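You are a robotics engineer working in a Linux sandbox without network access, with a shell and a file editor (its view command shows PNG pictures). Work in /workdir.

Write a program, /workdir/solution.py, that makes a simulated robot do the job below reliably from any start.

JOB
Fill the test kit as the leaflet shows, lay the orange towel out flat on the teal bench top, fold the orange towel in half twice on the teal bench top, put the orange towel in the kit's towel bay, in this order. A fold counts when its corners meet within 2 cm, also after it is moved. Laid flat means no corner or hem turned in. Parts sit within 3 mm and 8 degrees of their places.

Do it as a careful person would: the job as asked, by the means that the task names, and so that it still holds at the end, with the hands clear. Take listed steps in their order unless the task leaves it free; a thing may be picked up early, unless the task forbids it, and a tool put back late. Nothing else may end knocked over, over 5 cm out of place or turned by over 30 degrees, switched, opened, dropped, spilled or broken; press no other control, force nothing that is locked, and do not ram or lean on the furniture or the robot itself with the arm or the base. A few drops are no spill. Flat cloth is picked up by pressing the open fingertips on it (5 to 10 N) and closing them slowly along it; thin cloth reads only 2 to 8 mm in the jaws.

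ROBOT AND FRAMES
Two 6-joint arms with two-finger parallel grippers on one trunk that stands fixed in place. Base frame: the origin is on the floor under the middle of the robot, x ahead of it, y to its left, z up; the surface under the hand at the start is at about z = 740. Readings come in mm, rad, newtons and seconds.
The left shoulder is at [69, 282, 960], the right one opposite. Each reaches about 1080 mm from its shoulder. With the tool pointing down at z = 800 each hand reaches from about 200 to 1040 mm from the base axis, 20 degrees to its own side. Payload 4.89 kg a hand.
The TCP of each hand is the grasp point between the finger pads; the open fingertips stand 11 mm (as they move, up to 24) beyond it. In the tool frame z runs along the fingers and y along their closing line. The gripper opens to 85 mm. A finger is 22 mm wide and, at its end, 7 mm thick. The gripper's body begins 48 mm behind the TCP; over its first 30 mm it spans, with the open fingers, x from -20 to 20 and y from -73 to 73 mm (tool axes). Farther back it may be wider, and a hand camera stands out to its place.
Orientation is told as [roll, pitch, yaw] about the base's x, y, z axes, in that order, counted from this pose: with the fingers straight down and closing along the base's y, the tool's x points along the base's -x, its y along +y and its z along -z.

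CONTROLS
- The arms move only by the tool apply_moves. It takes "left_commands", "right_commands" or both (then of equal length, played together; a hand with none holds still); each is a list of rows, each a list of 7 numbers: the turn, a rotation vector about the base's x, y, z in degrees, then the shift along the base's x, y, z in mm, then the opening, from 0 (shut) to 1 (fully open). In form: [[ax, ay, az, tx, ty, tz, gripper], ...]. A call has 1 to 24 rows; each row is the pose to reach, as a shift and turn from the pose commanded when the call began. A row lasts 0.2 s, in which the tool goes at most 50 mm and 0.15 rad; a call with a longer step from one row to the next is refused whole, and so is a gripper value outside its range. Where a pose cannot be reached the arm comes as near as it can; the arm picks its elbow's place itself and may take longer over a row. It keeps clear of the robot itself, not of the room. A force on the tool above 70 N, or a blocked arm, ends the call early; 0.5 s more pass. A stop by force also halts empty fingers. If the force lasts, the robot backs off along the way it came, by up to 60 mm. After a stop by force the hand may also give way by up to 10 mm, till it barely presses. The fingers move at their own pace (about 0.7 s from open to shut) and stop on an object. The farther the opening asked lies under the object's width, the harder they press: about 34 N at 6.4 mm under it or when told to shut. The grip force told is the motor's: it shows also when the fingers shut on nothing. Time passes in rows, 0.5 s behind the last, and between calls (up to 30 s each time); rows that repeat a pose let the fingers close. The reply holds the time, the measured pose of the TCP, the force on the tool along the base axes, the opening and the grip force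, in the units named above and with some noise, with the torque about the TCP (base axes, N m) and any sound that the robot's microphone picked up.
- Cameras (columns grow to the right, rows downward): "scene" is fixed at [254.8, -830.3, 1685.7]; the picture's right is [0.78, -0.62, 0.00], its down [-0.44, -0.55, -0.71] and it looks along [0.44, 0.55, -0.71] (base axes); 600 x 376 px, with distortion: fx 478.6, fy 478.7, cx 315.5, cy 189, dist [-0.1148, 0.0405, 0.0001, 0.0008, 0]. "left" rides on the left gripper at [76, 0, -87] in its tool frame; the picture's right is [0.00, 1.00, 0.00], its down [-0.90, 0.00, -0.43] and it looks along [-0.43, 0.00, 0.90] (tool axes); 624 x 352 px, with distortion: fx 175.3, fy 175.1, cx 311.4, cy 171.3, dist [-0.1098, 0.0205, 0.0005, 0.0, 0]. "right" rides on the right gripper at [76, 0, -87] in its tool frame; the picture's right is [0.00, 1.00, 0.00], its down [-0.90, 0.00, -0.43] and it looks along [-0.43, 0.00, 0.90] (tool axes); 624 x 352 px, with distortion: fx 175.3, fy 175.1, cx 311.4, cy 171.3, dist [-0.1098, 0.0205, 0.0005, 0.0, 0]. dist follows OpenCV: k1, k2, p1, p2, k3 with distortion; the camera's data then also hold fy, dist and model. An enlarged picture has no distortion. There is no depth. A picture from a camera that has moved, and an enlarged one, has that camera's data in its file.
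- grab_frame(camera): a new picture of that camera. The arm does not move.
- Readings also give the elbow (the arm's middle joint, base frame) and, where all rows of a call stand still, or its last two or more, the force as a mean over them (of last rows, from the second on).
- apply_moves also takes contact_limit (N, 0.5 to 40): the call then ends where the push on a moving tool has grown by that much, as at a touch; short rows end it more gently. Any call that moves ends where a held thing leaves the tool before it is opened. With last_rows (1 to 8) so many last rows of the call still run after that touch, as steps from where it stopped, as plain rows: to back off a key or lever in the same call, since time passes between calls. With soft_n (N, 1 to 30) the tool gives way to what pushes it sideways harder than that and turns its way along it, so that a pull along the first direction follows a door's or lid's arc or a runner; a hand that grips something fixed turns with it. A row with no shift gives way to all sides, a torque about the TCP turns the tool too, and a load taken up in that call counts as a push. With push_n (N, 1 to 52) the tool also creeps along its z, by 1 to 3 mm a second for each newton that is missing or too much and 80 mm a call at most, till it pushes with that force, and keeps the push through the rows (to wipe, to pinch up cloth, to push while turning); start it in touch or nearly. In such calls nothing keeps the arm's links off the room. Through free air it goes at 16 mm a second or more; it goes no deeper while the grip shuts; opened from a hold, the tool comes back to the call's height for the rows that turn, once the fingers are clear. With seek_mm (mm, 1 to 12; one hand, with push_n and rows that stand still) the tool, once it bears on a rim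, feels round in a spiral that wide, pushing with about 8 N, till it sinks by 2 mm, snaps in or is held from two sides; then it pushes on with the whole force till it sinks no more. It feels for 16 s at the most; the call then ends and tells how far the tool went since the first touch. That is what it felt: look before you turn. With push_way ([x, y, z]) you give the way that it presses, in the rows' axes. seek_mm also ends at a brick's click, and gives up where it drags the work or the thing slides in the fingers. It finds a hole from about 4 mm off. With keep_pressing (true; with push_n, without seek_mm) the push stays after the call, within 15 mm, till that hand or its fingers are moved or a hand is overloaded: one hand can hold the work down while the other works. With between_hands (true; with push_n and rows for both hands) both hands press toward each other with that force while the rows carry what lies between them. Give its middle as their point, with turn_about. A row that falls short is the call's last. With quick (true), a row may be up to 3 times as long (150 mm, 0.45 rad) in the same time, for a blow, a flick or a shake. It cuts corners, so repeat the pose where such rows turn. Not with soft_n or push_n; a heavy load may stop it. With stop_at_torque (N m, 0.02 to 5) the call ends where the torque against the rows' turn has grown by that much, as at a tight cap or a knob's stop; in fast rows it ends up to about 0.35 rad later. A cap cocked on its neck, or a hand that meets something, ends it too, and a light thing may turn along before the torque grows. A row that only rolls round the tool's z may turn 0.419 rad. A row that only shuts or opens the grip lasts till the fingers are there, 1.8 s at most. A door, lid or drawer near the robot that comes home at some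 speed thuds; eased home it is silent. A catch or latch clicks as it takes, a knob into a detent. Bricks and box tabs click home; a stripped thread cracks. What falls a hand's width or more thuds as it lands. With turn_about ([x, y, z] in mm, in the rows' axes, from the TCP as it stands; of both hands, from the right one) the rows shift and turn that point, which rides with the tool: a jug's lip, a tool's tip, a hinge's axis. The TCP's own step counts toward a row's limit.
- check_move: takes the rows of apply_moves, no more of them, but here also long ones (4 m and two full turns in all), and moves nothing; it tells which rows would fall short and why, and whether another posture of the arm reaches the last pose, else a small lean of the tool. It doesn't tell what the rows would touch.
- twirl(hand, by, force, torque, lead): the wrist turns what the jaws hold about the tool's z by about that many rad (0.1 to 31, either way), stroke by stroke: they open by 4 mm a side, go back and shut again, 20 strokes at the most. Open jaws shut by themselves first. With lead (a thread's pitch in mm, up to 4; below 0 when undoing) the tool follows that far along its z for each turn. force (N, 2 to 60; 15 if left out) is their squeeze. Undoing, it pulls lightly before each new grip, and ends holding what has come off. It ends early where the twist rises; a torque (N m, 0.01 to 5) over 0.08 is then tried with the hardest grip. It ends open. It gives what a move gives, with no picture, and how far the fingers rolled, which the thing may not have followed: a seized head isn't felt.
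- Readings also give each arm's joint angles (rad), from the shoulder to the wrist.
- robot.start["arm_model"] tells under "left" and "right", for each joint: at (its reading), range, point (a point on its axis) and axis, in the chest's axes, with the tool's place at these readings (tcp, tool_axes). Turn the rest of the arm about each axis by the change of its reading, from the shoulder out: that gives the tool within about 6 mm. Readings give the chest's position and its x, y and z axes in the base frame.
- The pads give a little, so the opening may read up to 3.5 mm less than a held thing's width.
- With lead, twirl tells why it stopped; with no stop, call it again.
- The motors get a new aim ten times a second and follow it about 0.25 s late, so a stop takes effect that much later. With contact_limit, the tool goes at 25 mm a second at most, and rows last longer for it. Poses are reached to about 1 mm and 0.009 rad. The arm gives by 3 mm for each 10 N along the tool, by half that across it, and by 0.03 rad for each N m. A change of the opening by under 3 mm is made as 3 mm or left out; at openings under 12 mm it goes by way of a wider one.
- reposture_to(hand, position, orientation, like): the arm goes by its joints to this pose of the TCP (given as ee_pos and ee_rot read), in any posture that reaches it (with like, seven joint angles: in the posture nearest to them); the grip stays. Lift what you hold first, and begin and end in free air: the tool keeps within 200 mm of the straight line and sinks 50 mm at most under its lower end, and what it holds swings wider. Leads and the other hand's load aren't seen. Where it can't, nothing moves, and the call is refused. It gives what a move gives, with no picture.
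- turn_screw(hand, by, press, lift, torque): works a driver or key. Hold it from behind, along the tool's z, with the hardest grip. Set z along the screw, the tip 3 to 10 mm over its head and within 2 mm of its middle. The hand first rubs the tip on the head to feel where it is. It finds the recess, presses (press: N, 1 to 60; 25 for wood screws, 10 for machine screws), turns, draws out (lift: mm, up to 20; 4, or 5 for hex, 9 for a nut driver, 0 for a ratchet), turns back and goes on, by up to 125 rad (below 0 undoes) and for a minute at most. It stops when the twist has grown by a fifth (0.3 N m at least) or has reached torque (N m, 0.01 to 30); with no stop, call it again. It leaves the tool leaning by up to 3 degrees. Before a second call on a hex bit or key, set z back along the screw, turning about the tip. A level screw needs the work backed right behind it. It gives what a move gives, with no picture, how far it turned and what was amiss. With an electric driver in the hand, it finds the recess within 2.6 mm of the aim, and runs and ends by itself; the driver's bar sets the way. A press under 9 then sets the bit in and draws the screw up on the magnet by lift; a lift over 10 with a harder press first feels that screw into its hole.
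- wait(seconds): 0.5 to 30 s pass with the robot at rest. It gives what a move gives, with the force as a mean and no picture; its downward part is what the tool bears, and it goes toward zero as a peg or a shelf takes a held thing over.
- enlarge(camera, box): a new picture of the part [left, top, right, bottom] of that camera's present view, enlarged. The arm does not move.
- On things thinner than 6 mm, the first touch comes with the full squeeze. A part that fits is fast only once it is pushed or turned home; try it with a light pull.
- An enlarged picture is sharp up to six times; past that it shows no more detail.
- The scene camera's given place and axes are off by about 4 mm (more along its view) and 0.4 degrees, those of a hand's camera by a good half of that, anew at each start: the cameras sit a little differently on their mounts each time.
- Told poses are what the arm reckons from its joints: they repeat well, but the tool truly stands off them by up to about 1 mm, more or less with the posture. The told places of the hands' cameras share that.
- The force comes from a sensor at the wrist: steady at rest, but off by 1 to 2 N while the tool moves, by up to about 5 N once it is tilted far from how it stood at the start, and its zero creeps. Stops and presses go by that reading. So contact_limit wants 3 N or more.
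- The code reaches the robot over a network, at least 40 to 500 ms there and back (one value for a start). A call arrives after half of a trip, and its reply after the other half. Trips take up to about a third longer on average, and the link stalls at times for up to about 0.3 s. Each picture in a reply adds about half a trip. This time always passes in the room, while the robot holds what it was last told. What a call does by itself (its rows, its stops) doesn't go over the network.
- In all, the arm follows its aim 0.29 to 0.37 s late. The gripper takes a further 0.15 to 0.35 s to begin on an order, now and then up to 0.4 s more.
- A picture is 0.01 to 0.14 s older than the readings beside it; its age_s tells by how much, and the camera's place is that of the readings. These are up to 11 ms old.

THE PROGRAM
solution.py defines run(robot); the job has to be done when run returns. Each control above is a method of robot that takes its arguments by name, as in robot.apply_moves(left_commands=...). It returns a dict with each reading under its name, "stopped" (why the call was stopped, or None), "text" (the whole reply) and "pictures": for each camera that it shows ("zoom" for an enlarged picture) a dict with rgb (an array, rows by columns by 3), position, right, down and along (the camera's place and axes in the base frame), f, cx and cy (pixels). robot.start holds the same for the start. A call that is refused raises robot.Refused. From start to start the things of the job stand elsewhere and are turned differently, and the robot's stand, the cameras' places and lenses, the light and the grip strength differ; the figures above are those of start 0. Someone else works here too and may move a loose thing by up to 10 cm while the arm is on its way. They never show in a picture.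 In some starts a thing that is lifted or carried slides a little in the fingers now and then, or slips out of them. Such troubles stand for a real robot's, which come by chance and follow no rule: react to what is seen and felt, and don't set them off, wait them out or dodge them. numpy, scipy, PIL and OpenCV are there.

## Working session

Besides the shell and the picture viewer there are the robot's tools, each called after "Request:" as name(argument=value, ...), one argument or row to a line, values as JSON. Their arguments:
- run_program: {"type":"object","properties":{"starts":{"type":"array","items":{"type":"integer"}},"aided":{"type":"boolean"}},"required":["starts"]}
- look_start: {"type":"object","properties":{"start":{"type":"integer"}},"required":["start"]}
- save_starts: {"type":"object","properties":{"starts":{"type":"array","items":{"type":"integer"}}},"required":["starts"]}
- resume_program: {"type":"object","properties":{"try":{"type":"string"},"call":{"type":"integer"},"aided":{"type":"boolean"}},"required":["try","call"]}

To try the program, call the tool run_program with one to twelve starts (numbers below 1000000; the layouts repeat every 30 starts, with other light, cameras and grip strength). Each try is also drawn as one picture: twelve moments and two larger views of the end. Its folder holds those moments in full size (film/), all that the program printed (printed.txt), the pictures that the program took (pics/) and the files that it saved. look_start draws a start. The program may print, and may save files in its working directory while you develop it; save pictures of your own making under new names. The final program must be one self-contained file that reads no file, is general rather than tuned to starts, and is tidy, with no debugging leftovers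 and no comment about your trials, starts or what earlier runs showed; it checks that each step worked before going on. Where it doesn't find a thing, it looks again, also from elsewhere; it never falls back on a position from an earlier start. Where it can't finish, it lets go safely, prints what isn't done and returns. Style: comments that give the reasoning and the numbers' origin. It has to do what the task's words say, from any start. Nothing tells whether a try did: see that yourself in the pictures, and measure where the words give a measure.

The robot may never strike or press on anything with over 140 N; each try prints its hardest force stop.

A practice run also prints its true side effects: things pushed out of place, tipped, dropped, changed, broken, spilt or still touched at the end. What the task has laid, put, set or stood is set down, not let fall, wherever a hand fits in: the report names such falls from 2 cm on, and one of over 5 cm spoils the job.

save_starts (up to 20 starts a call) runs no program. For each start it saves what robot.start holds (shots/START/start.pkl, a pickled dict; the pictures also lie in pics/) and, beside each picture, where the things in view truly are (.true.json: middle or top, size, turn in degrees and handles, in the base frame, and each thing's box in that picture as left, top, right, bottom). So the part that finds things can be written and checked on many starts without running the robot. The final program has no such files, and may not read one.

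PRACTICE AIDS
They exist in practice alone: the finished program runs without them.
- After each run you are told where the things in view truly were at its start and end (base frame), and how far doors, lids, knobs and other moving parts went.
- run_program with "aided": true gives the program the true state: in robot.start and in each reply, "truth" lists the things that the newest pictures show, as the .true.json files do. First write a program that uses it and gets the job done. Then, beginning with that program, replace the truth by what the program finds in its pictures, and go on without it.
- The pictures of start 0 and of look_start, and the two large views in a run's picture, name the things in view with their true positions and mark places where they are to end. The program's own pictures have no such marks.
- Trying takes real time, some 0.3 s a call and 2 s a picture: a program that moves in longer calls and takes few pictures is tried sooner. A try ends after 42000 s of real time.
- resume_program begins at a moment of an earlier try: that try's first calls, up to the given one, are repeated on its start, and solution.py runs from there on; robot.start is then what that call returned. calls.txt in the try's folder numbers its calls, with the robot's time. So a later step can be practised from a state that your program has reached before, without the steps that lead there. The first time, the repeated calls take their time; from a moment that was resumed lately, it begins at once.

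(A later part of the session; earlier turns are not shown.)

```bash
cd /workdir && cat src/40_kit.py
```

```text
# ---------------------------------------------------------------- filling the kit

OVERLAP = 13.0     # parts are held by this much of their top, so the fingers stay above the case's rim
CAMERA_ARM = 76.0  # the camera rides this far behind the TCP
# Places to search from. From the first the camera takes in most of what the right hand can reach.
LOOKOUTS = [(540, -250, 1130), (450, -420, 1130), (650, -330, 1180), (540, -50, 1130)]


def finger_room(place, yaw, opening, obstacles):
    """Least gap between the two fingers (22 mm wide, 7 thick) and the obstacles, given as rows of (x, y, radius)."""
    obstacles = np.reshape(obstacles, (-1, 3))
    along, across = np.abs(turned(obstacles[:, :2] - place, -yaw)).T
    gaps = np.hypot(np.maximum(along - 11, 0), np.maximum(np.abs(across - opening / 2 - 3.5) - 3.5, 0))
    return (gaps - obstacles[:, 2]).min(initial=99.0)


class Kit:
    """The right hand fills the case, pocket by pocket."""

    def __init__(self, arms, eyes):
        self.arms, self.eyes = arms, eyes
        self.case = None
        self.loose = []
        self.empty = list(range(len(POCKETS)))

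    def go(self, *goals, **settings):
        return self.arms.move(right=list(goals), **settings)

    def look(self, box):
        return self.eyes.look("right", box)

    def rise_to(self, position, opening=FULL_OPENING):
        """Up first where the hand is low, so that it never sweeps over the parts or into the leaflet."""
        position = np.array(position, float)
        while spare_reach("right", position) < 10:
            position -= (8, 8, 0)
        self.go((self.arms.above("right", 880), None, None), (position, facing(), opening))

    def belonging(self, number):
        kind, place, _ = POCKETS[number]
        return Part(kind, self.case.point(place), POCKET_FLOOR)

    def seated(self):
        return [self.belonging(n) for n in range(len(POCKETS)) if n not in self.empty]

    # ------------------------------------------------------------ finding things

    def locate_case(self, opening=FULL_OPENING):
        overhead = [at(self.case.point((CAMERA_ARM + 10, 0)), 1000)] if self.case else []
        for lookout in overhead + LOOKOUTS:
            self.rise_to(lookout, opening)
            view = self.look(WIDE)
            case = find_case(view)
            if case is None:
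                continue
            self.case = refine_case(view, case, self.empty)[0] if len(self.empty) > 2 else case
            if len(self.empty) <= 2:
                # Too few rims are left to go by, so the outer dials stand in for them.
                red, blue = (measure_part(view, self.belonging(n)) for n in (0, 2))
                if red and blue:
                    self.case = Case((red.place + blue.place) / 2, angle_of(blue.place - red.place) - 90)
            return view
        raise Unfinished("the kit's case is not to be seen")

    def calibrate(self):
        for _ in range(3):
            views = [self.locate_case()]
            middle = at(self.case.point((-28, 0)), FOAM + 110)
            self.go((middle, facing(-60), None))
            for yaw in (-90, 90):
                self.go((None, facing(yaw), None))
                views.append(self.look([152, 50, 472, 230]))
            mount, case, error = fit_mount(views, self.case)
            # The views disagree when the case was moved between them.
            if error < 0.35 and np.abs(mount[:3]).max() < 9:
                self.eyes.mount["right"], self.case = mount, case
                return
        raise Unfinished("the views of the case do not agree")

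    def on_bench(self, view, low, high):
        return [p for p in spot_parts(view, low, high, self.case, self.seated())
                if p.base == BENCH and spare_reach("right", at(p.place, BENCH + 105)) > -10]

    def candidates(self, kind):
        return [p for p in self.loose if p.kind == kind or p.kind in alike(kind) and not p.measured]

    def survey(self, kind):
        """Lists the loose parts, looking from several places until one of that kind shows."""
        for again in (False, True):
            if again:
                self.clear_case()
            for offset in ((150, 290), (230, 180), (120, 460), (150, 0), (40, 290)):
                self.rise_to(at(self.case.origin + offset, 1130))
                view = self.look([142, 0, 482, 202] if offset == (150, 290) else WIDE)
                self.loose = self.on_bench(view, view.place[:2] - (220, 480), view.place[:2] + (320, 480))
                if self.candidates(kind):
                    return
        raise Unfinished(f"no {kind} part is to be seen on the bench")

    def approach(self, kind):
        """Hovers over a loose part of that kind and measures it there, since it may have been moved.
        None if what is there is something else, or had to be stood up first."""
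        if not self.candidates(kind):
            self.survey(kind)
        rough = min(self.candidates(kind), key=lambda p: (p.kind != kind, np.linalg.norm(p.place - self.case.origin)))
        self.go((self.arms.above("right", BENCH + 100), None, None),
                (at(rough.place, BENCH + 105), facing(np.clip(self.arms.yaw("right"), -50, 50)), rough.width + 12))
        view = self.look(CLOSE)
        near = self.on_bench(view, rough.place - 130, rough.place + 130)
        found = min((p for p in near if p.kind in alike(kind)), key=lambda p: np.linalg.norm(p.place - rough.place),
                    default=None)
        if found is None:
            self.loose = []
            return None
        self.loose.remove(rough)
        self.loose += [p for p in near if all(np.linalg.norm(p.place - q.place) > 15 for q in self.loose)]
        if np.linalg.norm(found.place - rough.place) > 25:
            return None
        self.loose = [p for p in self.loose if np.linalg.norm(p.place - found.place) > 12]
        part = measure_part(view, found)
        if part is None:
            # In glare a coupling passes for an adapter from afar.
            self.loose.append(Part("coupling", found.place) if view.glares else found)
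            self.stand_up(found)
            return None
        part.measured = True
        self.loose.append(part)
        return part if part.kind == kind else None

    # ------------------------------------------------------------ taking and placing

    def obstacles(self, part, walls=True):
        others = [(*p.place, p.radius) for p in self.loose + self.seated() if np.linalg.norm(p.place - part.place) > 12]
        return others + (self.case.walls().tolist() if walls else [])

    def choose_yaws(self, part, number):
        """Wrist angles for taking the part and for setting it in, such that it ends turned as the leaflet shows."""
        obstacles, seated = self.obstacles(part), [(*p.place, p.width / 2) for p in self.seated()]
        pocket = self.belonging(number).place
        yaws = np.arange(-120, 121, 2.0)
        taking = np.array([min(finger_room(part.place, y, part.width + 12, obstacles), 8) for y in yaws])
        setting = np.array([min(finger_room(pocket, y, part.width + 7, seated), 5) for y in yaws])
        # Room for the fingers comes first, then the part's turn, then the least turning of the wrist. Beside
        # the leaflet, the gripper's wide side and the camera are kept from pointing at it.
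        far = part.place[0] - self.case.origin[0] > 220
        cost = (np.abs(yaws - self.arms.yaw("right")) + 2 * far * np.maximum(np.abs(yaws) - 50, 0) - 150 * taking)
        cost = cost[:, None] - 150 * setting + np.abs(yaws - yaws[:, None]) + 0.3 * np.abs(yaws)
        if part.turn is not None:
            goal, period = (NEEDLE_ANGLE, 360) if part.kind in GAUGES else (HEXAGON_ANGLE, 60)
            miss = np.abs(wrapped(part.turn + yaws - yaws[:, None] - goal - self.case.yaw, period))
            cost = cost + np.minimum(100 * np.maximum(miss - 1, 0), 900)
        take, put = np.unravel_index(cost.argmin(), cost.shape)
        return yaws[take], yaws[put]

    def take(self, part, yaw):
        """Grips the part and returns the TCP's height over its foot, or None if it was not gripped."""
        hold = part.height - OVERLAP + tip_length(part.width)
        over = at(part.place, part.base + hold + OVERLAP + 9)
        legs = [(None, facing(yaw), None)] if abs(yaw - self.arms.yaw("right")) > 20 else []
        self.go(*legs, (over, facing(yaw), part.width + 12))
        blocked = self.go((at(part.place, part.base + hold), None, None), options={"contact_limit": 5})
        if not blocked:
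            self.arms.grip(right=0)
            if abs(self.arms.width("right") - part.width) < 2.5:
                return hold
        self.release(part.width + 14, part.base + 105)
        return None

    def holding(self, width):
        return self.arms.width("right") > width - 4

    def aim_at_pocket(self, part, number, yaw, hold):
        """Carries the part to the case and measures the pocket's place there; False if the part is lost."""
        # The seated parts stand up to 48 mm over the bench, and a part may slide down a little in the fingers.
        height = BENCH + 56 + hold
        for _ in range(3):
            # Stopping short of the pocket keeps the part out of the camera's line to it.
            post = self.belonging(number).place + heading(yaw) * (POCKETS[number][2] + part.radius + 12)
            self.go((self.arms.above("right", height), None, None), (at(post, height), facing(yaw), None), step=36)
            if not self.holding(part.width):
                return False
            view = self.look([187, 50, 437, 236])
            case, shares = refine_case(view, self.case, self.empty)
            if shares[number] > 0.6:
                self.case = case
                return True
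            self.locate_case(opening=None)
        # Something covers the pocket; the hand has to be free to clear it.
        if self.holding(part.width):
            self.set_aside(part.width, self.clear_spot(opening=None)[0], 0.0, hold)
        return False

    def insert(self, part, number, hold):
        """Lowers the held part into its pocket and lets go; True if it is then seen to sit there."""
        def proud():
            return self.arms.position("right")[2] - hold - POCKET_FLOOR

        pocket = self.belonging(number).place
        self.go((at(pocket, self.arms.aim["right"][0][2]), None, None), (at(pocket, FOAM + hold + 9), None, None))
        if self.holding(part.width):
            # The arm stops up to a millimetre off its aim, more than the pocket allows; the way down makes up for it.
            miss = (self.arms.aim["right"][0] - self.arms.position("right"))[:2]
            stopped = self.go((at(pocket + miss, POCKET_FLOOR + hold - 3), None, None), step=4,
                              options={"contact_limit": 4})
            # Mostly the part has only grazed the wall. Feeling round drags the light case, so it comes last.
            for options, enough in (({"push_n": 6}, 3), ({"push_n": 6, "seek_mm": 4}, 8)):
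                if stopped and proud() > enough and self.holding(part.width):
                    self.go(*[(None, None, None)] * 4, options=options)
        place = self.arms.position("right")[:2]
        self.release(part.width + 7, POCKET_FLOOR + 100)
        # The camera looks at a slant, so a part left on the foam shows its top 6 mm off its place.
        seen = measure_part(self.look(CLOSE), Part(part.kind, place, POCKET_FLOOR))
        return seen is not None and np.linalg.norm(seen.place - place) < 3.5

    def release(self, opening, height):
        self.arms.grip(right=min(opening, FULL_OPENING))
        self.go((self.arms.above("right", height), None, None))

    # ------------------------------------------------------------ parts that have fallen

    def clear_spot(self, opening=FULL_OPENING):
        """A place and a heading with bare bench all along it, where the tool can lean over both ways."""
        self.rise_to(at(self.case.origin + (110, 270), 1100), opening)
        plan = Plan(self.look(WIDE), self.case.origin + (-140, 0), self.case.origin + (280, 600), BENCH, 3.0)
        bare = ndimage.distance_transform_edt(coloured(plan.rgb, "teal") & plan.seen) * plan.grain

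        def merit(spot, way):
            line = spot + np.arange(-150, 131, 10)[:, None] * heading(way)
            reach = min(spare_reach("right", at(spot, BENCH + 90), tilted(way, lean) @ TOOL_DOWN) for lean in (50, -40))
            return (min(plan.sample(bare, line).min(), 40) + min(plan.sample(bare, spot[None])[0], 55)
                    + min(reach - 20, 0) - 0.02 * np.linalg.norm(spot - self.case.origin - (50, 280)))

        spots = [self.case.origin + (x, y) for x in range(-20, 170, 15) for y in range(190, 400, 15)]
        return max(((spot, way) for spot in spots for way in (90, 60, 115, -90, -60, -115)), key=lambda c: merit(*c))

    def examine(self, rough):
        """From straight above, a part's place does not depend on the height that it has come to rest at."""
        for _ in range(2):
            self.go((self.arms.above("right", BENCH + 110), None, None),
                    (at(rough.place + CAMERA_ARM * heading(-90), BENCH + 130), facing(-90), 40))
            view = self.look(MIDDLE)
            part = examine_part(view, rough, self.seated())
            if part is None:
                return None
            part.base = self.case.floor(part.place)
            if np.linalg.norm(part.place - rough.place) < 15:
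                break
            rough = part
        if part.tilt or part.base != BENCH:
            self.loose = self.on_bench(view, part.place - 110, part.place + 110)
        return part

    def set_aside(self, width, spot, yaw, height):
        """Sets what is held down on the bench, which it touches when the TCP is about that high over it."""
        self.go((self.arms.above("right", BENCH + height + 65), None, None),
                (at(spot, BENCH + height + 65), facing(yaw), None), step=30)
        if self.holding(width):
            self.go((at(spot, BENCH + height + 26), None, None))
            self.go((at(spot, BENCH + height - 9), None, None), step=4, options={"contact_limit": 3})
        self.release(width + 12, BENCH + 110)

    def fetch(self, part, spot, way, failed):
        """Takes a part from above, as it lies, to the spot, with its top end toward way. False if it was not
        gripped; failed gathers the wrist angles at which that happened."""
        if part.tilt == 90:
            grips = [(wrapped(part.turn + 90 * k), part.height if k % 2 else 2 * part.radius, k % 2) for k in range(4)]
        else:
            grips = [(yaw, 2 * part.radius, 0) for yaw in range(-90, 91, 10)]
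        # The walls stand only 4 mm over the foam.
        obstacles = self.obstacles(part, walls=part.base != FOAM)

        def merit(yaw, width, by_its_ends):
            return (min(finger_room(part.place, yaw, width + 11, obstacles), 4) - 3 * by_its_ends - abs(yaw) / 200
                    - 9 * sum(abs(wrapped(yaw - other, 180)) < 25 for other in failed))

        yaw, width, _ = max((grip for grip in grips if abs(grip[0]) <= 125), key=lambda grip: merit(*grip))
        height = 4 + tip_length(width)
        self.go((at(part.place, BENCH + 115), facing(yaw), width + 11),
                (at(part.place, part.base + height + max(2 * part.radius, part.height) + 5), None, None))
        self.go((at(part.place, part.base + height), None, None), step=5, options={"contact_limit": 4})
        self.arms.grip(right=0)
        if not self.holding(min(part.width, width)):
            self.release(width + 11, BENCH + 110)
            failed.append(yaw)
            return False
        if part.tilt == 90:
            yaw = np.clip(wrapped(yaw + way - part.turn, 180 if part.kind in GAUGES else 360), -125, 125)
        self.set_aside(self.arms.width("right"), spot, yaw, height)
        return True

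    def quarter_turn(self, part, way):
        """Grips the part with the tool leaning 50 degrees toward way and sets it down leaning 40 degrees back,
        so that the end that pointed toward way ends on top. The camera is on the low side at the lesser lean."""
        def pose(point, height, lean, opening=None):
            axes = tilted(way, lean) @ facing(way)
            return at(point, BENCH + height) + axes[:, 2] * (depth - tip_length(part.width)), axes, opening

        # At that lean a pad's corner stands 9 mm lower than its middle. Small parts are taken 21 mm from their foot.
        depth, ahead = (8, 0) if part.kind in GAUGES else (0, 21 - part.height / 2)
        before, after = max(0.87 * part.radius, 10), part.height / 2 + ahead
        if part.kind in GAUGES or part.tilt == 180:
            before, after = (part.radius, part.height / 2)[::1 if part.tilt == 90 else -1]
        point, opening = part.place + ahead * heading(way) * (part.tilt == 90), 2 * part.radius + 12
        self.go((self.arms.above("right", BENCH + 120), facing(way), None), pose(point, 90, 50, opening),
                pose(point, before + 30, 50))
        self.go(pose(point, before, 50), step=5, options={"contact_limit": 4})
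        self.arms.grip(right=0)
        if self.holding(part.width):
            # Turning about the grip, the part's foot sweeps down by up to 30 mm.
            self.go(pose(point, 48, 50), pose(point, 48, -40), pose(point, after + 12, -40), step=25)
            self.go(pose(point, after - 8, -40), step=3, options={"contact_limit": 3})
        self.arms.grip(right=opening)
        self.go((self.arms.above("right", BENCH + 115), None, None), step=25)
        self.go((at(point, BENCH + 130), facing(way), None))

    def stand_up(self, part):
        """Makes a part that has toppled, or is astray in the case, stand upright on the bench."""
        spot, failed = None, []
        for _ in range(8):
            part = self.examine(part)
            if part is None or part.tilt == 0 and part.base == BENCH:
                break
            if spot is None:
                spot, way = self.clear_spot()
            # Which face of a gauge on its rim is the dial does not show; going on the same way brings it up in time.
            askew = wrapped(part.turn - way, 180 if part.kind in GAUGES else 360) if part.tilt == 90 else 0
            if np.linalg.norm(part.place - spot) < 30 and abs(askew) < 12:
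                self.quarter_turn(part, way + askew)
            elif self.fetch(part, spot, way, failed):
                part, failed = Part(part.kind, spot), []
        if part is None or spot is not None:
            self.loose = []

    def clear_case(self):
        """Checks the pockets that should be full, and takes out whatever lies loose in the case."""
        for _ in range(3):
            view = self.locate_case()
            self.empty = [n for n in range(len(POCKETS)) if n in self.empty or not shows_part(view, self.belonging(n))]
            strays = [p for p in spot_parts(view, self.case.origin - 150, self.case.origin + (280, 150), self.case,
                                            self.seated()) if p.base != BENCH]
            if not strays:
                return
            self.stand_up(strays[0])

    def fill(self):
        self.calibrate()
        for _ in range(4 * len(POCKETS)):
            number = self.empty[0]
            part = self.approach(POCKETS[number][0])
            if part is None:
                continue
            take_yaw, put_yaw = self.choose_yaws(part, number)
            hold = self.take(part, take_yaw)
            if hold is None:
                self.stand_up(part)
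                continue
            self.loose.remove(part)
            seated = self.aim_at_pocket(part, number, put_yaw, hold) and self.insert(part, number, hold)
            if seated:
                self.empty.remove(number)
            if not seated or not self.empty:
                self.clear_case()
                self.loose = []
            if not self.empty:
                return
        raise Unfinished("the kit is not full")
```

```bash
cd /workdir && cat src/50_towel_vision.py src/90_run.py
```

```text
# ---------------------------------------------------------------- seeing the towel

SIDE = 300.0     # of the square towel


class Tip:
    """A corner of the outline. sides point away from it; blunt is how far the cloth stays short of it."""

    def __init__(self, place, sides, blunt, index, real=True):
        self.place, self.sides, self.blunt, self.index, self.real = place, sides, blunt, index, real
        self.angle = abs(wrapped(angle_of(sides[0]) - angle_of(sides[1])))
        self.square = abs(self.angle - 90) < 14 and blunt < 3.5


class Edge:
    """The stretch of outline from one tip to another; bulge and dent are how far it leaves their chord."""

    def __init__(self, shape, first, second):
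        self.tips = first, second
        chord = second.place - first.place
        self.length, self.middle = np.linalg.norm(chord), (first.place + second.place) / 2
        self.outward = turned(unit(chord), 90)
        path = shape.along(first.index, np.arange((second.index - first.index) % len(shape.outline)))
        offsets = (path - self.middle) @ self.outward
        self.bulge, self.dent = max(offsets.max(), 0), max(-offsets.min(), 0)


def fit_line(points):
    """A point on the best line and its direction, from the first points toward the last."""
    middle = points.mean(0)
    direction = np.linalg.svd(points - middle, full_matrices=False)[2][0]
    return middle, direction * np.sign(direction @ (points[-1] - points[0]))


def cross(a, b):
    return a[..., 0] * b[..., 1] - a[..., 1] * b[..., 0]


def meet(first, second):
    (p, u), (q, v) = first, second
    return p + u * cross(q - p, v) / (cross(u, v) or 1e-9)


class Shape:
    """The towel's outline from above, clockwise, with a point for each mm of its length."""

    def __init__(self, plan, mask):
        self.plan, self.mask = plan, mask
        self.share = mask.sum() * plan.grain ** 2 / SIDE ** 2
        self.middle = plan.point(np.argwhere(mask).mean(0)[::-1])
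        self.whole = bool(plan.seen[cv2.dilate(mask, plan.disc(7)) > 0].all())
        ring = plan.point(max(cv2.findContours(mask, cv2.RETR_EXTERNAL, cv2.CHAIN_APPROX_NONE)[0], key=len)[:, 0])
        ring = ndimage.gaussian_filter1d(ring, 1.0, axis=0, mode="wrap")
        run = np.concatenate([[0], np.cumsum(np.linalg.norm(np.diff(ring, axis=0), axis=1))])
        self.outline = np.stack([np.interp(np.arange(run[-1]), run, ring[:, k]) for k in (0, 1)], -1)
        self.tips = self.find_tips()
        # Flat terry changes its brightness by under 1 % a mm; creases do by 2 % and more.
        inner = cv2.erode(mask, plan.disc(7)).astype(np.float32)
        shade = cv2.GaussianBlur(np.log(plan.rgb.sum(-1, dtype=np.float32) + 10) * inner, (0, 0), 2)
        shade /= np.maximum(cv2.GaussianBlur(inner, (0, 0), 2), 1e-3)
        self.creases = ((np.hypot(*np.gradient(shade)) * inner > 0.015) | (mask == 0)).astype(np.float32)

    def along(self, index, steps):
        return self.outline[(index + np.asarray(steps)) % len(self.outline)]

    def find_tips(self):
        back, ahead = (np.roll(self.outline, steps, 0) - self.outline for steps in (14, -14))
        bend = 180 - np.degrees(np.arctan2(cross(back, ahead), (back * ahead).sum(1))) % 360
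        tips = []
        for index in np.flatnonzero((bend > 35) & (bend == ndimage.maximum_filter1d(bend, 25, mode="wrap"))):
            lines = [fit_line(self.along(index, way * np.arange(5, 24))) for way in (-1, 1)]
            sharp = abs(cross(lines[0][1], lines[1][1])) > 0.3
            place = meet(*lines) if sharp else self.outline[index]
            blunt = np.linalg.norm(self.along(index, np.arange(-8, 9)) - place, axis=1).min()
            tips.append(Tip(place if blunt < 6 else self.outline[index], [u for _, u in lines], blunt, index))
        return tips

    def roughness(self, place, closing):
        """The share of the strip that a pinch gathers there which is creased or bare."""
        lengthwise, crosswise = np.meshgrid(np.arange(-28, 29, 2), np.arange(-8, 9, 2))
        strip = place + turned(np.stack([lengthwise, crosswise], -1), closing)
        return float(self.plan.sample(self.creases, strip).mean())

    def hem_end(self, corner, way):
        """The farthest place, going one way from a corner, up to which the outline may be a single smooth hem."""
        free = min((way * (tip.index - corner.index) - 1) % len(self.outline) for tip in self.tips)
        for length in range(min(free - 15, 280), 175, -10):
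            direction = fit_line(self.along(corner.index, way * np.arange(length - 40, length)))[1]
            place, inward = self.along(corner.index, way * length), turned(direction, -90 * way)
            if self.roughness(place - 15 * direction + 37 * inward, angle_of(inward)) < 0.04:
                return Tip(place, [-direction, inward], 0.0, corner.index + way * length, real=False)
        return None

    def edges(self):
        pairs = [(a, b) for a in self.tips for b in self.tips if a is not b]
        pairs += [(tip, self.hem_end(tip, way))[::way] for tip in self.tips if tip.square for way in (1, -1)]
        return [Edge(self, a, b) for a, b in pairs if a and b]

    def seat(self, point, closing, reach, breadth=10.0):
        """The place nearest to the point where a strip that long and broad each way lies on the cloth."""
        size = int(np.hypot(reach, breadth) / self.plan.grain) + 1
        offsets = np.stack(np.meshgrid(*[np.arange(-size, size + 1) * self.plan.grain] * 2), -1)
        footprint = (np.abs(offsets @ closing) <= reach) & (np.abs(cross(offsets, closing)) <= breadth)
        places = self.plan.point(np.argwhere(cv2.erode(self.mask, footprint.astype(np.uint8)))[:, ::-1])
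        return places[np.linalg.norm(places - point, axis=1).argmin()] if len(places) else self.middle


class Quad:
    """The four straight sides that fit a shape best. Side k runs clockwise from corner k to corner k + 1."""

    def __init__(self, shape):
        turn = cv2.minAreaRect(shape.outline.astype(np.float32))[2]
        ends = [(shape.outline @ heading(turn + 45 - 90 * k)).argmax() for k in range(5)]
        paths = [shape.along(a, np.arange(max((b - a) % len(shape.outline), 20))) for a, b in zip(ends, ends[1:])]
        lines = [fit_line(path[len(path) // 7:-(len(path) // 7)]) for path in paths]
        self.corners = np.array([meet(lines[k - 1], lines[k]) for k in range(4)])
        self.middles = (self.corners + np.roll(self.corners, -1, 0)) / 2
        self.lengths = np.linalg.norm(self.corners - np.roll(self.corners, -1, 0), axis=1)
        self.outward = np.array([turned(direction, 90) for _, direction in lines])
        # How far the cloth stays short of each corner, and how far any side leaves its line.
        self.blunt = np.array([np.linalg.norm(shape.outline - corner, axis=1).min() for corner in self.corners])
        self.ragged = max(np.abs(cross(path[12:-12] - point, direction)).max(initial=0)
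                          for path, (point, direction) in zip(paths, lines))

    def side_toward(self, direction):
        return int((self.outward @ heading(direction)).argmax())

    def axis(self, k):
        """A point on the middle line that runs toward side k, and its direction, told from the two flanks alone."""
        return (self.middles[k - 1] + self.middles[k - 3]) / 2, angle_of(self.outward[k - 1] - self.outward[k - 3]) - 90

    def measures(self, length, breadth, slack):
        """Whether it is a neat rectangle of that size. Laid-out cloth is up to 4 % shorter than taut cloth."""
        wanted = np.roll([length, breadth] * 2, self.lengths[:2].argmax())
        return (np.all(self.lengths > 0.96 * wanted - slack) and np.all(self.lengths < wanted + 3 + slack)
                and self.ragged < 4 + slack)


def find_towel(view, z=BENCH + 2):
    """The largest orange patch in the view, or None."""
    plan = Plan(view, view.place[:2] - 520, view.place[:2] + 520, z, 1.0)
    red, green = plan.rgb[..., 0].astype(np.float32), plan.rgb[..., 1]
    # This ratio is 0.1 where a pixel is half bench and half towel, and holds in shadows and sheen too.
    mask, orange = red - green > 0.1 * (red + green) + 2, coloured(plan.rgb, "orange")
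    if view.glares:
        mask, orange = warmth(plan.rgb) > 15, orange | coloured(plan.rgb, "brass")
    count, labels = cv2.connectedComponents(
        cv2.morphologyEx((mask & plan.seen).astype(np.uint8), cv2.MORPH_OPEN, plan.disc(3)))
    areas = np.bincount(labels[orange > 0], minlength=count + 1)
    areas[0] = 0
    return Shape(plan, filled(labels == areas.argmax())) if areas.max() > 2500 else None


def find_bench_corner(view):
    """The x of the bench's front edge and the y of its left edge; None unless both are in view."""
    plan = Plan(view, view.place[:2] - 330, view.place[:2] + 330, BENCH, 1.0)
    teal = cv2.morphologyEx(coloured(plan.rgb, "teal") & plan.seen, cv2.MORPH_OPEN, plan.disc(11))
    depths = []
    # In both of these each row runs from outside of the bench inward.
    for inside, seen in ((teal, plan.seen), (teal.T[:, ::-1], plan.seen.T[:, ::-1])):
        first = inside.argmax(1)
        rows = inside.any(1) & (first > 8) & seen[np.arange(len(first)), first - 8]
        if rows.sum() < 80:
            return None
        # Where the towel covers the edge the teal begins later, never earlier.
        depths.append(np.percentile(first[rows], 25) - 0.5)
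    return plan.point((depths[0], len(teal) - 1 - depths[1]))


def let_go_safely(arms):
    """Lowers whatever a hand still holds until it touches, lets go, and lifts the hands clear."""
    for hand in HANDS:
        if arms.opening[hand] == 0 and arms.width(hand) > 0.5:
            arms.move(step=10, options={"contact_limit": 4}, **{hand: (at(arms.position(hand), TIPS_DOWN + 10), None, None)})
            arms.grip(**{hand: min(arms.width(hand) + 25, FULL_OPENING)})
        arms.move(**{hand: (arms.above(hand, 950), None, None)})


def run(robot):
    arms, eyes = Arms(robot), Eyes(robot)
    kit = Kit(arms, eyes)
    try:
        # Out of the right hand's way, and out of its pictures.
        arms.move(left=(np.array([480.0, 470.0, 1080.0]), facing(), None))
        kit.fill()
        Towel(arms, eyes, kit).put_away()
        print("Done: the kit is full, and the towel lies folded in its bay.")
    except (Unfinished, robot.Refused) as trouble:
        missing = ", ".join(POCKETS[number][0] for number in kit.empty)
        print(f"Not done: {trouble}.", f"Pockets still empty: {missing}." if missing else "The kit is full.",
              "The towel is not stowed.")
        let_go_safely(arms)
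```

```bash
cd /workdir && cat src/60_towel.py
```

```text
# ---------------------------------------------------------------- spreading and folding the towel

TIPS_DOWN = BENCH + tip_length(0)   # the TCP's height when the shut fingertips touch the bench
# A pinch raises a ridge only with 45 mm of cloth or more between the fingers; by a hem, 12 mm of it stay outside.
HEM_INSET, HEM_PINCH, WIDE_PINCH = 37.5, 50.0, 64.0
LENGTHWISE = -90.0                  # the towel is trailed along the bench's long side
# A pinch from above catches only the top layer or two, so the folded towel is taken by an edge that juts out over
# the bench's left side: far enough for a finger to get under it, not so far that it hangs down. The conveyor
# beside the bench leaves room for a lean of 48 degrees.
OVERHANG, EDGE_LEAN = 31.0, 45.0


class Hold:
    """One or two pinches on a line of the towel. turn is the direction across that line, in which they close."""

    def __init__(self, places, turn, openings, twists=None):
        self.places, self.turn, self.openings = places, turn, openings
        self.twists = twists or {h: 0.0 for h in places}
        self.hands = list(places)
        self.middle = np.mean(list(places.values()), axis=0)
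        self.span = 2 * np.linalg.norm(places[self.hands[0]] - self.middle)
        # The cameras point along the line toward the right hand's end, which is away from the leaflet. Between
        # close hands there is no room for the left one.
        self.wrists = {h: -90 if h == "left" and 0 < self.span < 150 else 90 for h in places}

    def room(self):
        return min(spare_reach(h, at(p, TIPS_DOWN + 120)) for h, p in self.places.items())

    def pose(self, hand, point, height, turn, twist=0.0, lean=0.0):
        """A hand's goal with its fingertips that high over a point, leaning toward the direction turn."""
        # check_move gave these least spans for upright hands; each degree of outward lean wins 10 mm.
        least = np.interp(turn, [-115, -90, -60, -20, 40, 90], [280, 230, 170, 105, 105, 180])
        splay = max(least - self.span, 0) / 10 if len(self.hands) == 2 else 0.0
        axes = (tilted(turn, lean) @ tilted(turn + 90 * SIDES[hand], splay)
                @ facing(min(turn + self.wrists[hand] + twist, most_yaw(hand, point))))
        return at(point, BENCH + height) - axes[:, 2] * tip_length(0), axes

    def poses(self, middle, height, turn, lean=0.0, opening=None):
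        return {h: (*self.pose(h, middle + SIDES[h] * self.span / 2 * heading(turn + 90), height, turn, lean=lean),
                    opening) for h in self.hands}


class Towel:
    """Both hands spread and fold the towel; the left one stows it."""

    def __init__(self, arms, eyes, kit):
        self.arms, self.eyes, self.kit = arms, eyes, kit
        self.front = self.left_edge = None
        self.last_seen = kit.case.origin + (50, 565)
        self.leading = np.zeros(2)      # the way in which the towel was last trailed
        self.chance = np.random.default_rng(0)

    def lane(self):
        """The two ends of the stretch along which the towel is trailed: beside the case, before the leaflet."""
        x, y = self.front + 182, max(self.kit.case.origin[1] + 186, -130)
        while spare_reach("left", (x + 135, y, TIPS_DOWN + 290)) < 12 and y < 0:
            y += 5
        return np.array([x, y]), np.array([x, y + 370])

    def parked(self, hand, beside):
        side = SIDES[hand]
        return np.array([450, side * max(side * beside + 330, 330), 1050])

    def travel(self, goals):
        """Takes both hands to their goals over the things on the bench. They change places along x only while
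        they are well apart along y, or the forearms would cross."""
        def apart(places):
            shift = max(280 - (places["left"][1] - places["right"][1]), 0) / 2
            return {h: places[h] + (0, SIDES[h] * shift, 0) for h in HANDS}

        raised = {h: self.arms.above(h, 850) for h in HANDS}
        legs = [{h: (place, None, None) for h, place in places.items()} for places in (raised, apart(raised))]
        legs += [{h: (place, *goals[h][1:]) for h, place in apart({h: goals[h][0] for h in HANDS}).items()}, goals]
        return self.follow(legs)

    def look_from(self, post, hand):
        self.travel({h: (post if h == hand else self.parked(h, post[1]), facing(), FULL_OPENING) for h in HANDS})
        return self.eyes.look(hand, WIDE)

    def measure_bench(self):
        """Finds the bench's front left corner. Seen from opposite wrist angles it also gives away the left camera's
        mount error, which would count twice in the second fold."""
        for x, y, z in ((70, 760, 1130), (0, 860, 1220), (0, 640, 1220)):
            corner = find_bench_corner(self.look_from(at(self.kit.case.origin + (x, y), z), "left"))
            if corner is None:
                continue
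            corners = []
            for yaw in (-90, 90):
                self.arms.move(left=(at(corner + (75, -70) + CAMERA_ARM * heading(yaw), 1000), facing(yaw), None))
                view = self.eyes.look("left", WIDE)
                corners.append(find_bench_corner(view))
            if all(c is not None and np.linalg.norm(c - corner) < 20 for c in corners):
                self.front, self.left_edge = np.mean(corners, axis=0)
                self.eyes.mount["left"][:3] += view.told_axes @ at((corners[0] - corners[1]) / 2, 0.0)
                return
        raise Unfinished("the bench's edges are not to be seen")

    def observe(self, z=BENCH + 2):
        """The towel's outline, from where it was last seen or else from all along the bench."""
        posts = [self.last_seen] + [np.array([self.front + 230, self.left_edge - y]) for y in (520, 200, 880)]
        shape = None
        for _ in range(6):
            post = at(posts.pop(0) + (15, 0), 1080)
            shape = find_towel(self.look_from(post, "right" if spare_reach("right", post) > 20 else "left"), z) or shape
            if shape is not None:
                self.last_seen = shape.middle
                posts.insert(0, shape.middle)
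            if not posts or shape is not None and shape.whole:
                break
        if shape is None:
            raise Unfinished("the towel is not to be seen")
        return shape

    def on_top(self, place):
        """Whether both fingers of a pinch there come down on the bench."""
        return place[0] > self.front + 42 and place[1] < self.left_edge - 42

    def follow(self, stations, **settings):
        return self.arms.move(**{h: [station[h] for station in stations] for h in stations[0]}, **settings)

    def hover(self, hold):
        goals = {h: (*hold.pose(h, p, 90, hold.turn, hold.twists[h]), hold.openings[h]) for h, p in hold.places.items()}
        for h in set(HANDS) - set(goals):
            goals[h] = (self.parked(h, hold.middle[1] + 120 * SIDES[h]), facing(), None)
        return not self.travel(goals)

    def holding(self, hands):
        return all(self.arms.width(h) > 0.5 for h in hands)

    def pinch(self, hold, thickness=2.0, force=8):
        """Pinches up a ridge with each hand; a hand that comes up empty tries again, wider."""
        def goal(hand, height, opening):
            return (*hold.pose(hand, hold.places[hand], height, hold.turn, hold.twists[hand]), opening)

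        if not self.hover(hold):
            return False
        hands = hold.hands
        for wider in (0, 12, 22):
            openings = {h: min(hold.openings[h] + wider, FULL_OPENING - 1) for h in hands}
            heights = {h: thickness + 5 + tip_length(openings[h]) - tip_length(0) for h in hands}
            if wider:
                self.arms.grip(**openings)
            self.arms.move(**{h: goal(h, heights[h], openings[h]) for h in hands})
            parts = np.linspace(0, 1, int(max(openings.values()) / 7) + 2)
            self.arms.move(options={"push_n": force},
                           **{h: [goal(h, heights[h], openings[h] * (1 - part)) for part in parts] for h in hands})
            self.arms.move(step=12, **{h: goal(h, thickness + 18, 0) for h in hands})
            hands = [h for h in hold.hands if not self.holding([h])]
            if not hands:
                return True
        self.let_go(hold.hands, WIDE_PINCH)
        return False

    def let_go(self, hands, opening):
        self.arms.grip(**{h: opening for h in hands})
        self.lift_off(hands)

    def lift_off(self, hands):
        self.arms.move(step=25, **{h: (self.arms.above(h, TIPS_DOWN + 75), None, None) for h in hands})

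    def smooth_out(self, hold, place, turn, way, height, drag=0.0, opening=WIDE_PINCH):
        """Opens the fingers while they press: the rear one stays and pins the cloth, the front one wipes it out."""
        ahead = way * heading(turn)
        self.follow([hold.poses(place + (drag * min(k, 1) + width / 2) * ahead, height, turn, opening=width)
                     for k, width in enumerate([0, *np.linspace(0, opening, 6)])], options={"push_n": 6})
        self.lift_off(hold.hands)

    def set_down(self, hold, end, way):
        """Lands the flap that hangs out of the fingers so that it points ahead, and wipes the ridge flat."""
        ahead = self.leading = way * heading(LENGTHWISE)
        low = 3 + max(self.arms.width(h) for h in hold.hands) / 2
        # Going back on the last stretch keeps the flap from being tucked under.
        back = end - 18 * ahead
        self.follow([hold.poses(end, low + 24, LENGTHWISE), hold.poses(back, low, LENGTHWISE)], step=15)
        self.smooth_out(hold, back, LENGTHWISE, way, low, drag=22)

    # ------------------------------------------------------------ laying it flat

    def seat_at(self, shape, tip, inward):
        """Place, closing direction and opening for pinching the towel by a tip, closing roughly along inward."""
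        if tip.square:
            across, along = sorted(tip.sides, key=lambda side: -side @ inward)
            return tip.place + across * HEM_INSET + along * 15, angle_of(across), HEM_PINCH
        return shape.seat(tip.place, inward, 20), angle_of(inward), WIDE_PINCH

    def hold_for(self, shape, edge):
        """The way for the two hands to take an edge by its ends, or None."""
        for tips in (edge.tips, edge.tips[::-1]):
            seats = {h: self.seat_at(shape, tip, -edge.outward) for h, tip in zip(HANDS, tips)}
            turn = wrapped(angle_of(seats["left"][0] - seats["right"][0]) - 90)
            hold = Hold({h: s[0] for h, s in seats.items()}, turn, {h: s[2] for h, s in seats.items()},
                        {h: wrapped(s[1] - turn, 180) for h, s in seats.items()})
            if -118 < turn <= 62 and hold.room() > 10 and hold.span > 150 and all(map(self.on_top, hold.places.values())):
                return hold
        return None

    def spread(self, hold, outward):
        """Lifts an edge, draws it taut and trails the towel down behind it."""
        if not self.pinch(hold):
            return
        way = np.sign(outward @ heading(hold.turn))
        start, end = self.lane()[::-int(way)]
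        middle = (start + end) / 2
        hold.span = min(hold.span - 8, SIDE)
        stopped = self.follow([hold.poses(hold.middle + (middle - hold.middle) * (0.2 + 0.8 * part),
                                          130 + 170 * min(1.5 * part, 1), hold.turn + (LENGTHWISE - hold.turn) * part)
                               for part in (0, 0.33, 0.67, 1)], step=40)
        if not stopped and hold.span < SIDE - 10:
            stations = []
            for hold.span in np.arange(hold.span + 8, SIDE + 1, 8):
                stations.append(hold.poses(middle, 300, LENGTHWISE))
            self.follow(stations, options={"contact_limit": 3})
            left, right = (self.arms.position(h) + self.arms.axes(h)[:, 2] * tip_length(0) for h in HANDS)
            hold.span = np.linalg.norm(left - right) - 5
        self.follow([hold.poses(start, 285, LENGTHWISE), hold.poses(end - 0.04 * (end - start), 38, LENGTHWISE)], step=35)
        self.set_down(hold, end, way)
        self.last_seen = end - 0.2 * (end - start)

    def drag(self, place, closing, opening, thickness=2.0):
        """Lifts the towel by one pinch and trails it out to its length, within reach of both hands."""
        hand = max(HANDS, key=lambda h: spare_reach(h, at(place, 900)))
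        hold = Hold({hand: place}, wrapped(closing + 90, 180) - 90, {hand: opening})
        if not self.pinch(hold, thickness):
            return
        way = SIDES[hand]
        start, end = self.lane()[::-int(way)]
        other = "right" if hand == "left" else "left"
        self.arms.move(**{hand: (at(place, TIPS_DOWN + 220), None, None),
                          other: (self.parked(other, end[1]), None, None)})
        self.follow([hold.poses(start + part * (end - start), z, LENGTHWISE)
                     for part, z in ((-0.1 if hand == "left" else 0, 340), (0.96, 38))], step=40)
        self.set_down(hold, end, way)
        self.last_seen = end - 0.35 * (end - start)

    def wipe_corner(self, quad, k):
        outward = unit(quad.outward[k - 1] + quad.outward[k])
        place = quad.corners[k] - 36 * outward
        hand = max(HANDS, key=lambda h: spare_reach(h, at(place, 900)))
        hold = Hold({hand: place}, wrapped(angle_of(outward) + 90, 180) - 90, {hand: 0.0})
        if self.hover(hold):
            self.follow([hold.poses(place, 5, hold.turn)])
            self.smooth_out(hold, place, hold.turn, np.sign(outward @ heading(hold.turn)), 5, opening=50)

    def improve(self, shape, idle):
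        """Takes the likeliest hem. The longer nothing has improved, the more is left to chance."""
        choices = []
        for edge in shape.edges():
            hold = self.hold_for(shape, edge) if edge.length > 170 else None
            if hold is None:
                continue
            cost = 0.8 * max(290 - edge.length, 0) + 4 * max(edge.length - 305, 0) + 1.5 * edge.bulge + 0.3 * edge.dent
            cost += sum(35 * (not tip.square) + 20 * (not tip.real) for tip in edge.tips)
            cost += sum(min(300 * shape.roughness(p, hold.turn + hold.twists[h]), 50) for h, p in hold.places.items())
            # What trailed has hung free and is likely to be a hem; the edge that led was bunched in the fingers.
            cost += 30 * edge.outward @ self.leading + self.chance.uniform(0, 50 * idle)
            choices.append((cost, hold, edge.outward))
        if choices:
            self.spread(*min(choices, key=lambda choice: choice[0])[1:])
            return
        seats = [(60 * tip.square + self.chance.uniform(0, 50 * idle) + np.linalg.norm(tip.place - shape.middle),
                  self.seat_at(shape, tip, unit(shape.middle - tip.place))) for tip in shape.tips]
        seats = [(merit, seat) for merit, seat in seats if self.on_top(seat[0])] + [(0, (shape.middle, 0, WIDE_PINCH))]
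        self.drag(*max(seats, key=lambda seat: seat[0])[1])

    def lay_flat(self):
        """Works on the towel until its outline is a full square, and returns that."""
        best, idle, wipes = 0.0, 0, 0
        for _ in range(14):
            shape = self.observe()
            quad = Quad(shape)
            # A corner that is turned in leaves the cloth short of where its two hems meet.
            if shape.share > 0.92 and quad.measures(SIDE, SIDE, 3) and quad.blunt.max() < (5 if wipes < 2 else 7):
                return quad
            if shape.share > 0.91 and quad.measures(SIDE, SIDE, 9) and 5 <= quad.blunt.max() < 16 and wipes < 2:
                wipes += 1
                for k in np.flatnonzero(quad.blunt >= 5):
                    self.wipe_corner(quad, k)
            elif self.kit.case.covers(shape.middle, 20):
                self.drag(shape.seat(shape.middle, heading(0), 35), 0, WIDE_PINCH, thickness=50)
            else:
                idle = 0 if shape.share > best + 0.03 else min(idle + 1, 3)
                best, wipes = max(best, shape.share), 0
                self.improve(shape, idle)
        raise Unfinished("the towel does not lie flat")

    # ------------------------------------------------------------ folding and stowing

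    def first_fold(self, quad):
        """Lifts the towel by its midline, so that it hangs doubled, and trails it down toward the robot."""
        k = quad.side_toward(90)
        left, right = quad.middles[k], quad.middles[k - 2]
        along = unit(left - right)
        hold = Hold({"left": left - 16 * along, "right": right + 16 * along}, wrapped(angle_of(along) - 90),
                    {h: HEM_PINCH for h in HANDS})
        if not self.pinch(hold):
            return False
        depth = SIDE / 2 - HEM_PINCH / 2
        start = np.array([self.front + 335, self.left_edge - 220])
        while spare_reach("right", at(start - (0, hold.span / 2), TIPS_DOWN + depth + 35)) < 15:
            start[1] -= 5
        self.follow([hold.poses(hold.middle, depth + 35, hold.turn), hold.poses(start, depth + 35, 0)], step=25)
        landing = ((0, depth + 18), (125, depth - 20), (225, 25), (260, 8))
        self.follow([hold.poses(start - (x, 0), z, 0) for x, z in landing], step=30)
        # The ridge stands up between the fingers; going on with them half open lays it over into the crease.
        self.arms.grip(left=26, right=26)
        self.follow([hold.poses(start - (x, 0), z, 0) for x, z in ((300, 10), (320, 78))], step=20)
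        self.last_seen = start - (200, 0)
        return True

    def push(self, quad, about_turn):
        """Pushes the folded towel with the open fingertips, which skim the bench, till it overhangs the left edge.
        With about_turn it goes round a half circle first, so that the side that is farthest from the edge leads."""
        k = quad.side_toward(90 if about_turn else -90)
        centre, first = quad.middles.mean(0), wrapped(quad.axis(k)[1] + 180)
        length = np.linalg.norm(quad.middles[k] - quad.middles[k - 2])
        course = [(centre - 14 * heading(first), first)]
        if about_turn:
            course += [(centre + 90 * (heading(a - 90) - heading(first - 90)), a) for a in np.linspace(first, 90, 13)]
        last, turn = course[-1]
        end = np.array([last[0], self.left_edge + OVERHANG - length / 2])
        course += [(last + (end - last) * part, turn + (90 - turn) * min(1.5 * part, 1)) for part in np.arange(1, 7) / 6]

        def station(middle, turn, height):
            # The fingers push with their narrow sides, 11 mm from their middles.
            return at(middle - (length / 2 + 11) * heading(turn), height), facing(turn), FULL_OPENING

        touch = BENCH + tip_length(FULL_OPENING)
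        if self.travel({"left": station(*course[0], 850), "right": (self.parked("right", centre[1]), facing(), None)}):
            return
        self.arms.move(left=station(*course[0], touch + 7))
        self.arms.move(left=station(*course[0], touch - 5), step=2, options={"contact_limit": 3})
        # The arm gives by 0.3 mm for each newton.
        touch = self.arms.position("left")[2] + 0.3 * max(self.arms.force("left")[2], 0) + 0.2
        stations = [station(*pose, touch) for pose in course[1:]]
        # Cloth that brushes past the pads can end a call as if it had been held; the push then simply goes on.
        while stations and self.arms.move(left=stations, step=16):
            gaps = [np.linalg.norm(place - self.arms.position("left")) for place, _, _ in stations]
            stations = stations[np.argmin(gaps) + 1:]
        self.arms.move(left=[station(end - (0, 10), 90, height) for height in (touch + 3, 840)], step=25)
        self.last_seen = end

    def jaw(self, point, height, lean, opening, turn):
        """A goal for the left hand, leaning toward turn, with the tip of its lower finger that high over a point."""
        axes = tilted(turn, lean) @ facing(turn - 90)
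        across = axes[:, 1] * np.sign(axes[2, 1])
        return at(point, BENCH + height) + across * opening / 2 - axes[:, 2] * tip_length(opening), axes, opening

    def take_edge(self, quad, aside):
        """Takes all layers by the overhanging side, that far ahead of its middle: the lower finger comes up under
        them, then the upper one shuts. Returns the fingertips' place and the outward direction, or None."""
        middle, turn = quad.axis(quad.side_toward(90))
        outward = heading(turn)
        brink = middle + aside * heading(turn - 90)
        brink = brink + (self.left_edge - brink[1]) / outward[1] * outward

        def stations(*path):
            return [self.jaw(brink + out * outward, z, EDGE_LEAN, opening, turn) for out, z, opening in path]

        if self.travel({"left": stations((48, 70, 84))[0], "right": (self.parked("right", brink[1]), facing(), None)}):
            return None
        self.arms.move(left=stations((48, -15, 84)), step=30)
        self.arms.move(left=stations((35, -32, 84), (6, -32, 84)), step=20, options={"contact_limit": 8})
        # The hem sticks to the pad, so the finger swings outward as it rises, to keep the cloth straight.
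        self.arms.move(left=stations((14, -20, 76), (15, -10, 64), (11, 8, 50)), step=8)
        self.arms.move(left=stations(*[(11, 8, opening) for opening in (38, 26, 14, 0)]))
        self.arms.grip(left=0)
        if self.holding(["left"]):
            return brink + 11 * outward, turn
        self.arms.move(left=stations((20, 8, 40), (55, 25, 40), (55, 80, 40)), step=15)
        return None

    def bring_to_edge(self, quad, length, breadth, about_turn):
        """Pushes the folded towel till it overhangs; its outline then, or None if it has lost its shape."""
        for _ in range(3):
            self.push(quad, about_turn and quad.middles[:, 1].max() < self.left_edge)
            quad, about_turn = Quad(self.observe()), False
            if not quad.measures(length, breadth, 14):
                return None
            if quad.middles[:, 1].max() > self.left_edge + OVERHANG - 12:
                return quad
        return None

    def second_fold(self, quad):
        """Turns the overhanging end of the strip over onto its other end, as one turns a page."""
        # The corners are on the long side away from the robot, so the grip is a little to that side.
        aside, hems = 12.0, quad.side_toward(0)
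        length = quad.lengths[hems]
        quad = self.bring_to_edge(quad, SIDE, SIDE / 2, about_turn=False)
        taken = quad and self.take_edge(quad, aside)
        if not taken:
            return False
        seat, turn = taken
        outward = heading(turn)
        reach = (seat - quad.corners[(quad.corners @ heading(turn - 135)).argmax()]) @ outward
        far, bite = seat - reach * outward, np.clip(length - reach, 6, 30)

        def stations(*path):
            return [self.jaw(far + s * outward, z, lean, opening, turn) for s, z, lean, opening in path]

        self.arms.move(left=stations((240, 58, 35, 0), (160, 118, 0.1, 0)), step=20)
        # The lying half may have slid meanwhile; from up here its end is in plain view.
        shape = find_towel(self.eyes.look("left", [162, 40, 462, 250]), BENCH + 3)
        if shape is not None:
            along, across = turned(shape.outline - far, -turn).T
            end = along[(np.abs(along) < 25) & (np.abs(across + 35) < 18)]
            flanks = across[np.abs(along - 35) < 12]
            if len(end) > 25 and len(flanks) > 30 and abs(np.ptp(flanks) - SIDE / 2) < 15:
                far = far + turned((np.median(end), (flanks.min() + flanks.max()) / 2 - aside), turn)
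        # The hem is bite deep in the fingers, and falls that far beyond their tips.
        end = bite - 1
        self.arms.move(left=stations((end + 80, 100, -25, 0), (end + 30, 55, -38, 0), (end, 12, -38, 0)), step=20)
        self.arms.move(left=stations(*[(end, 12, -38, opening) for opening in (14, 24, 34)]))
        self.arms.move(left=stations((end - 35, 12, -38, 34), (end - 50, 82, -38, 34)), step=12)
        self.last_seen = far + SIDE / 4 * outward
        return True

    def stow(self, quad):
        """Carries the stack by its free edges, which keeps the layers together, and trails it down into the bay."""
        self.kit.locate_case()
        aside = -15.0
        quad = self.bring_to_edge(quad, SIDE / 2, SIDE / 2, about_turn=True)
        taken = quad and self.take_edge(quad, aside)
        if not taken:
            return False
        seat, turn = taken
        bay, along = self.kit.case.point(BAY_MIDDLE + (aside, 0)), 90 + self.kit.case.yaw

        def station(s, z, lean, opening=0.0):
            # Where the bay is at the end of the arm's reach, a flatter lean gains about 1 mm a degree.
            for extra in range(0, 75, 3):
                goal = self.jaw(bay + (s + max(extra - 15, 0)) * heading(along), BAY_FLOOR - BENCH + z,
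                                lean + min(extra, 15), opening, along)
                if spare_reach("left", *goal[:2]) > 8:
                    break
            return goal

        lifting = [self.jaw(seat - s * heading(turn), z, EDGE_LEAN, 0, turn) for s, z in ((35, 60), (90, 125), (110, 185))]
        self.arms.move(left=lifting, right=[(self.parked("right", bay[1]), None, None)] * len(lifting), step=30)
        self.arms.move(left=station(0, 181, EDGE_LEAN), step=35)
        # The hanging crease touches down near the bay's far wall; the hand then draws back as it sinks.
        landing = ((-45, 165, 45), (-48, 120, 45), (0, 82, 45), (38, 42, 42), (55, 16, 35))
        self.arms.move(left=[station(*stop) for stop in landing], step=16)
        self.arms.move(left=[station(55, 16, 35, opening) for opening in (14, 26, 36)])
        self.arms.move(left=[station(83, 28, 35, 36), station(105, 96, 35, 36)], step=12)
        self.last_seen = bay
        return True

    def is_stowed(self):
        shape = self.observe(BAY_FLOOR + 6)
        inside = np.abs(self.kit.case.local(shape.outline) - BAY_MIDDLE) < BAY_SIZE / 2 + 3
        return bool(inside.all()) and Quad(shape).measures(SIDE / 2, SIDE / 2, 14)

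    def put_away(self):
        """A fold that has not come out neat is shaken out and made anew."""
        self.measure_bench()
        for _ in range(4):
            if not self.first_fold(self.lay_flat()):
                continue
            quad = Quad(self.observe())
            if not (quad.measures(SIDE, SIDE / 2, 9) and self.second_fold(quad)):
                continue
            quad = Quad(self.observe())
            if quad.measures(SIDE / 2, SIDE / 2, 14) and self.stow(quad) and self.is_stowed():
                return
        raise Unfinished("the towel is not folded neatly and stowed")
```

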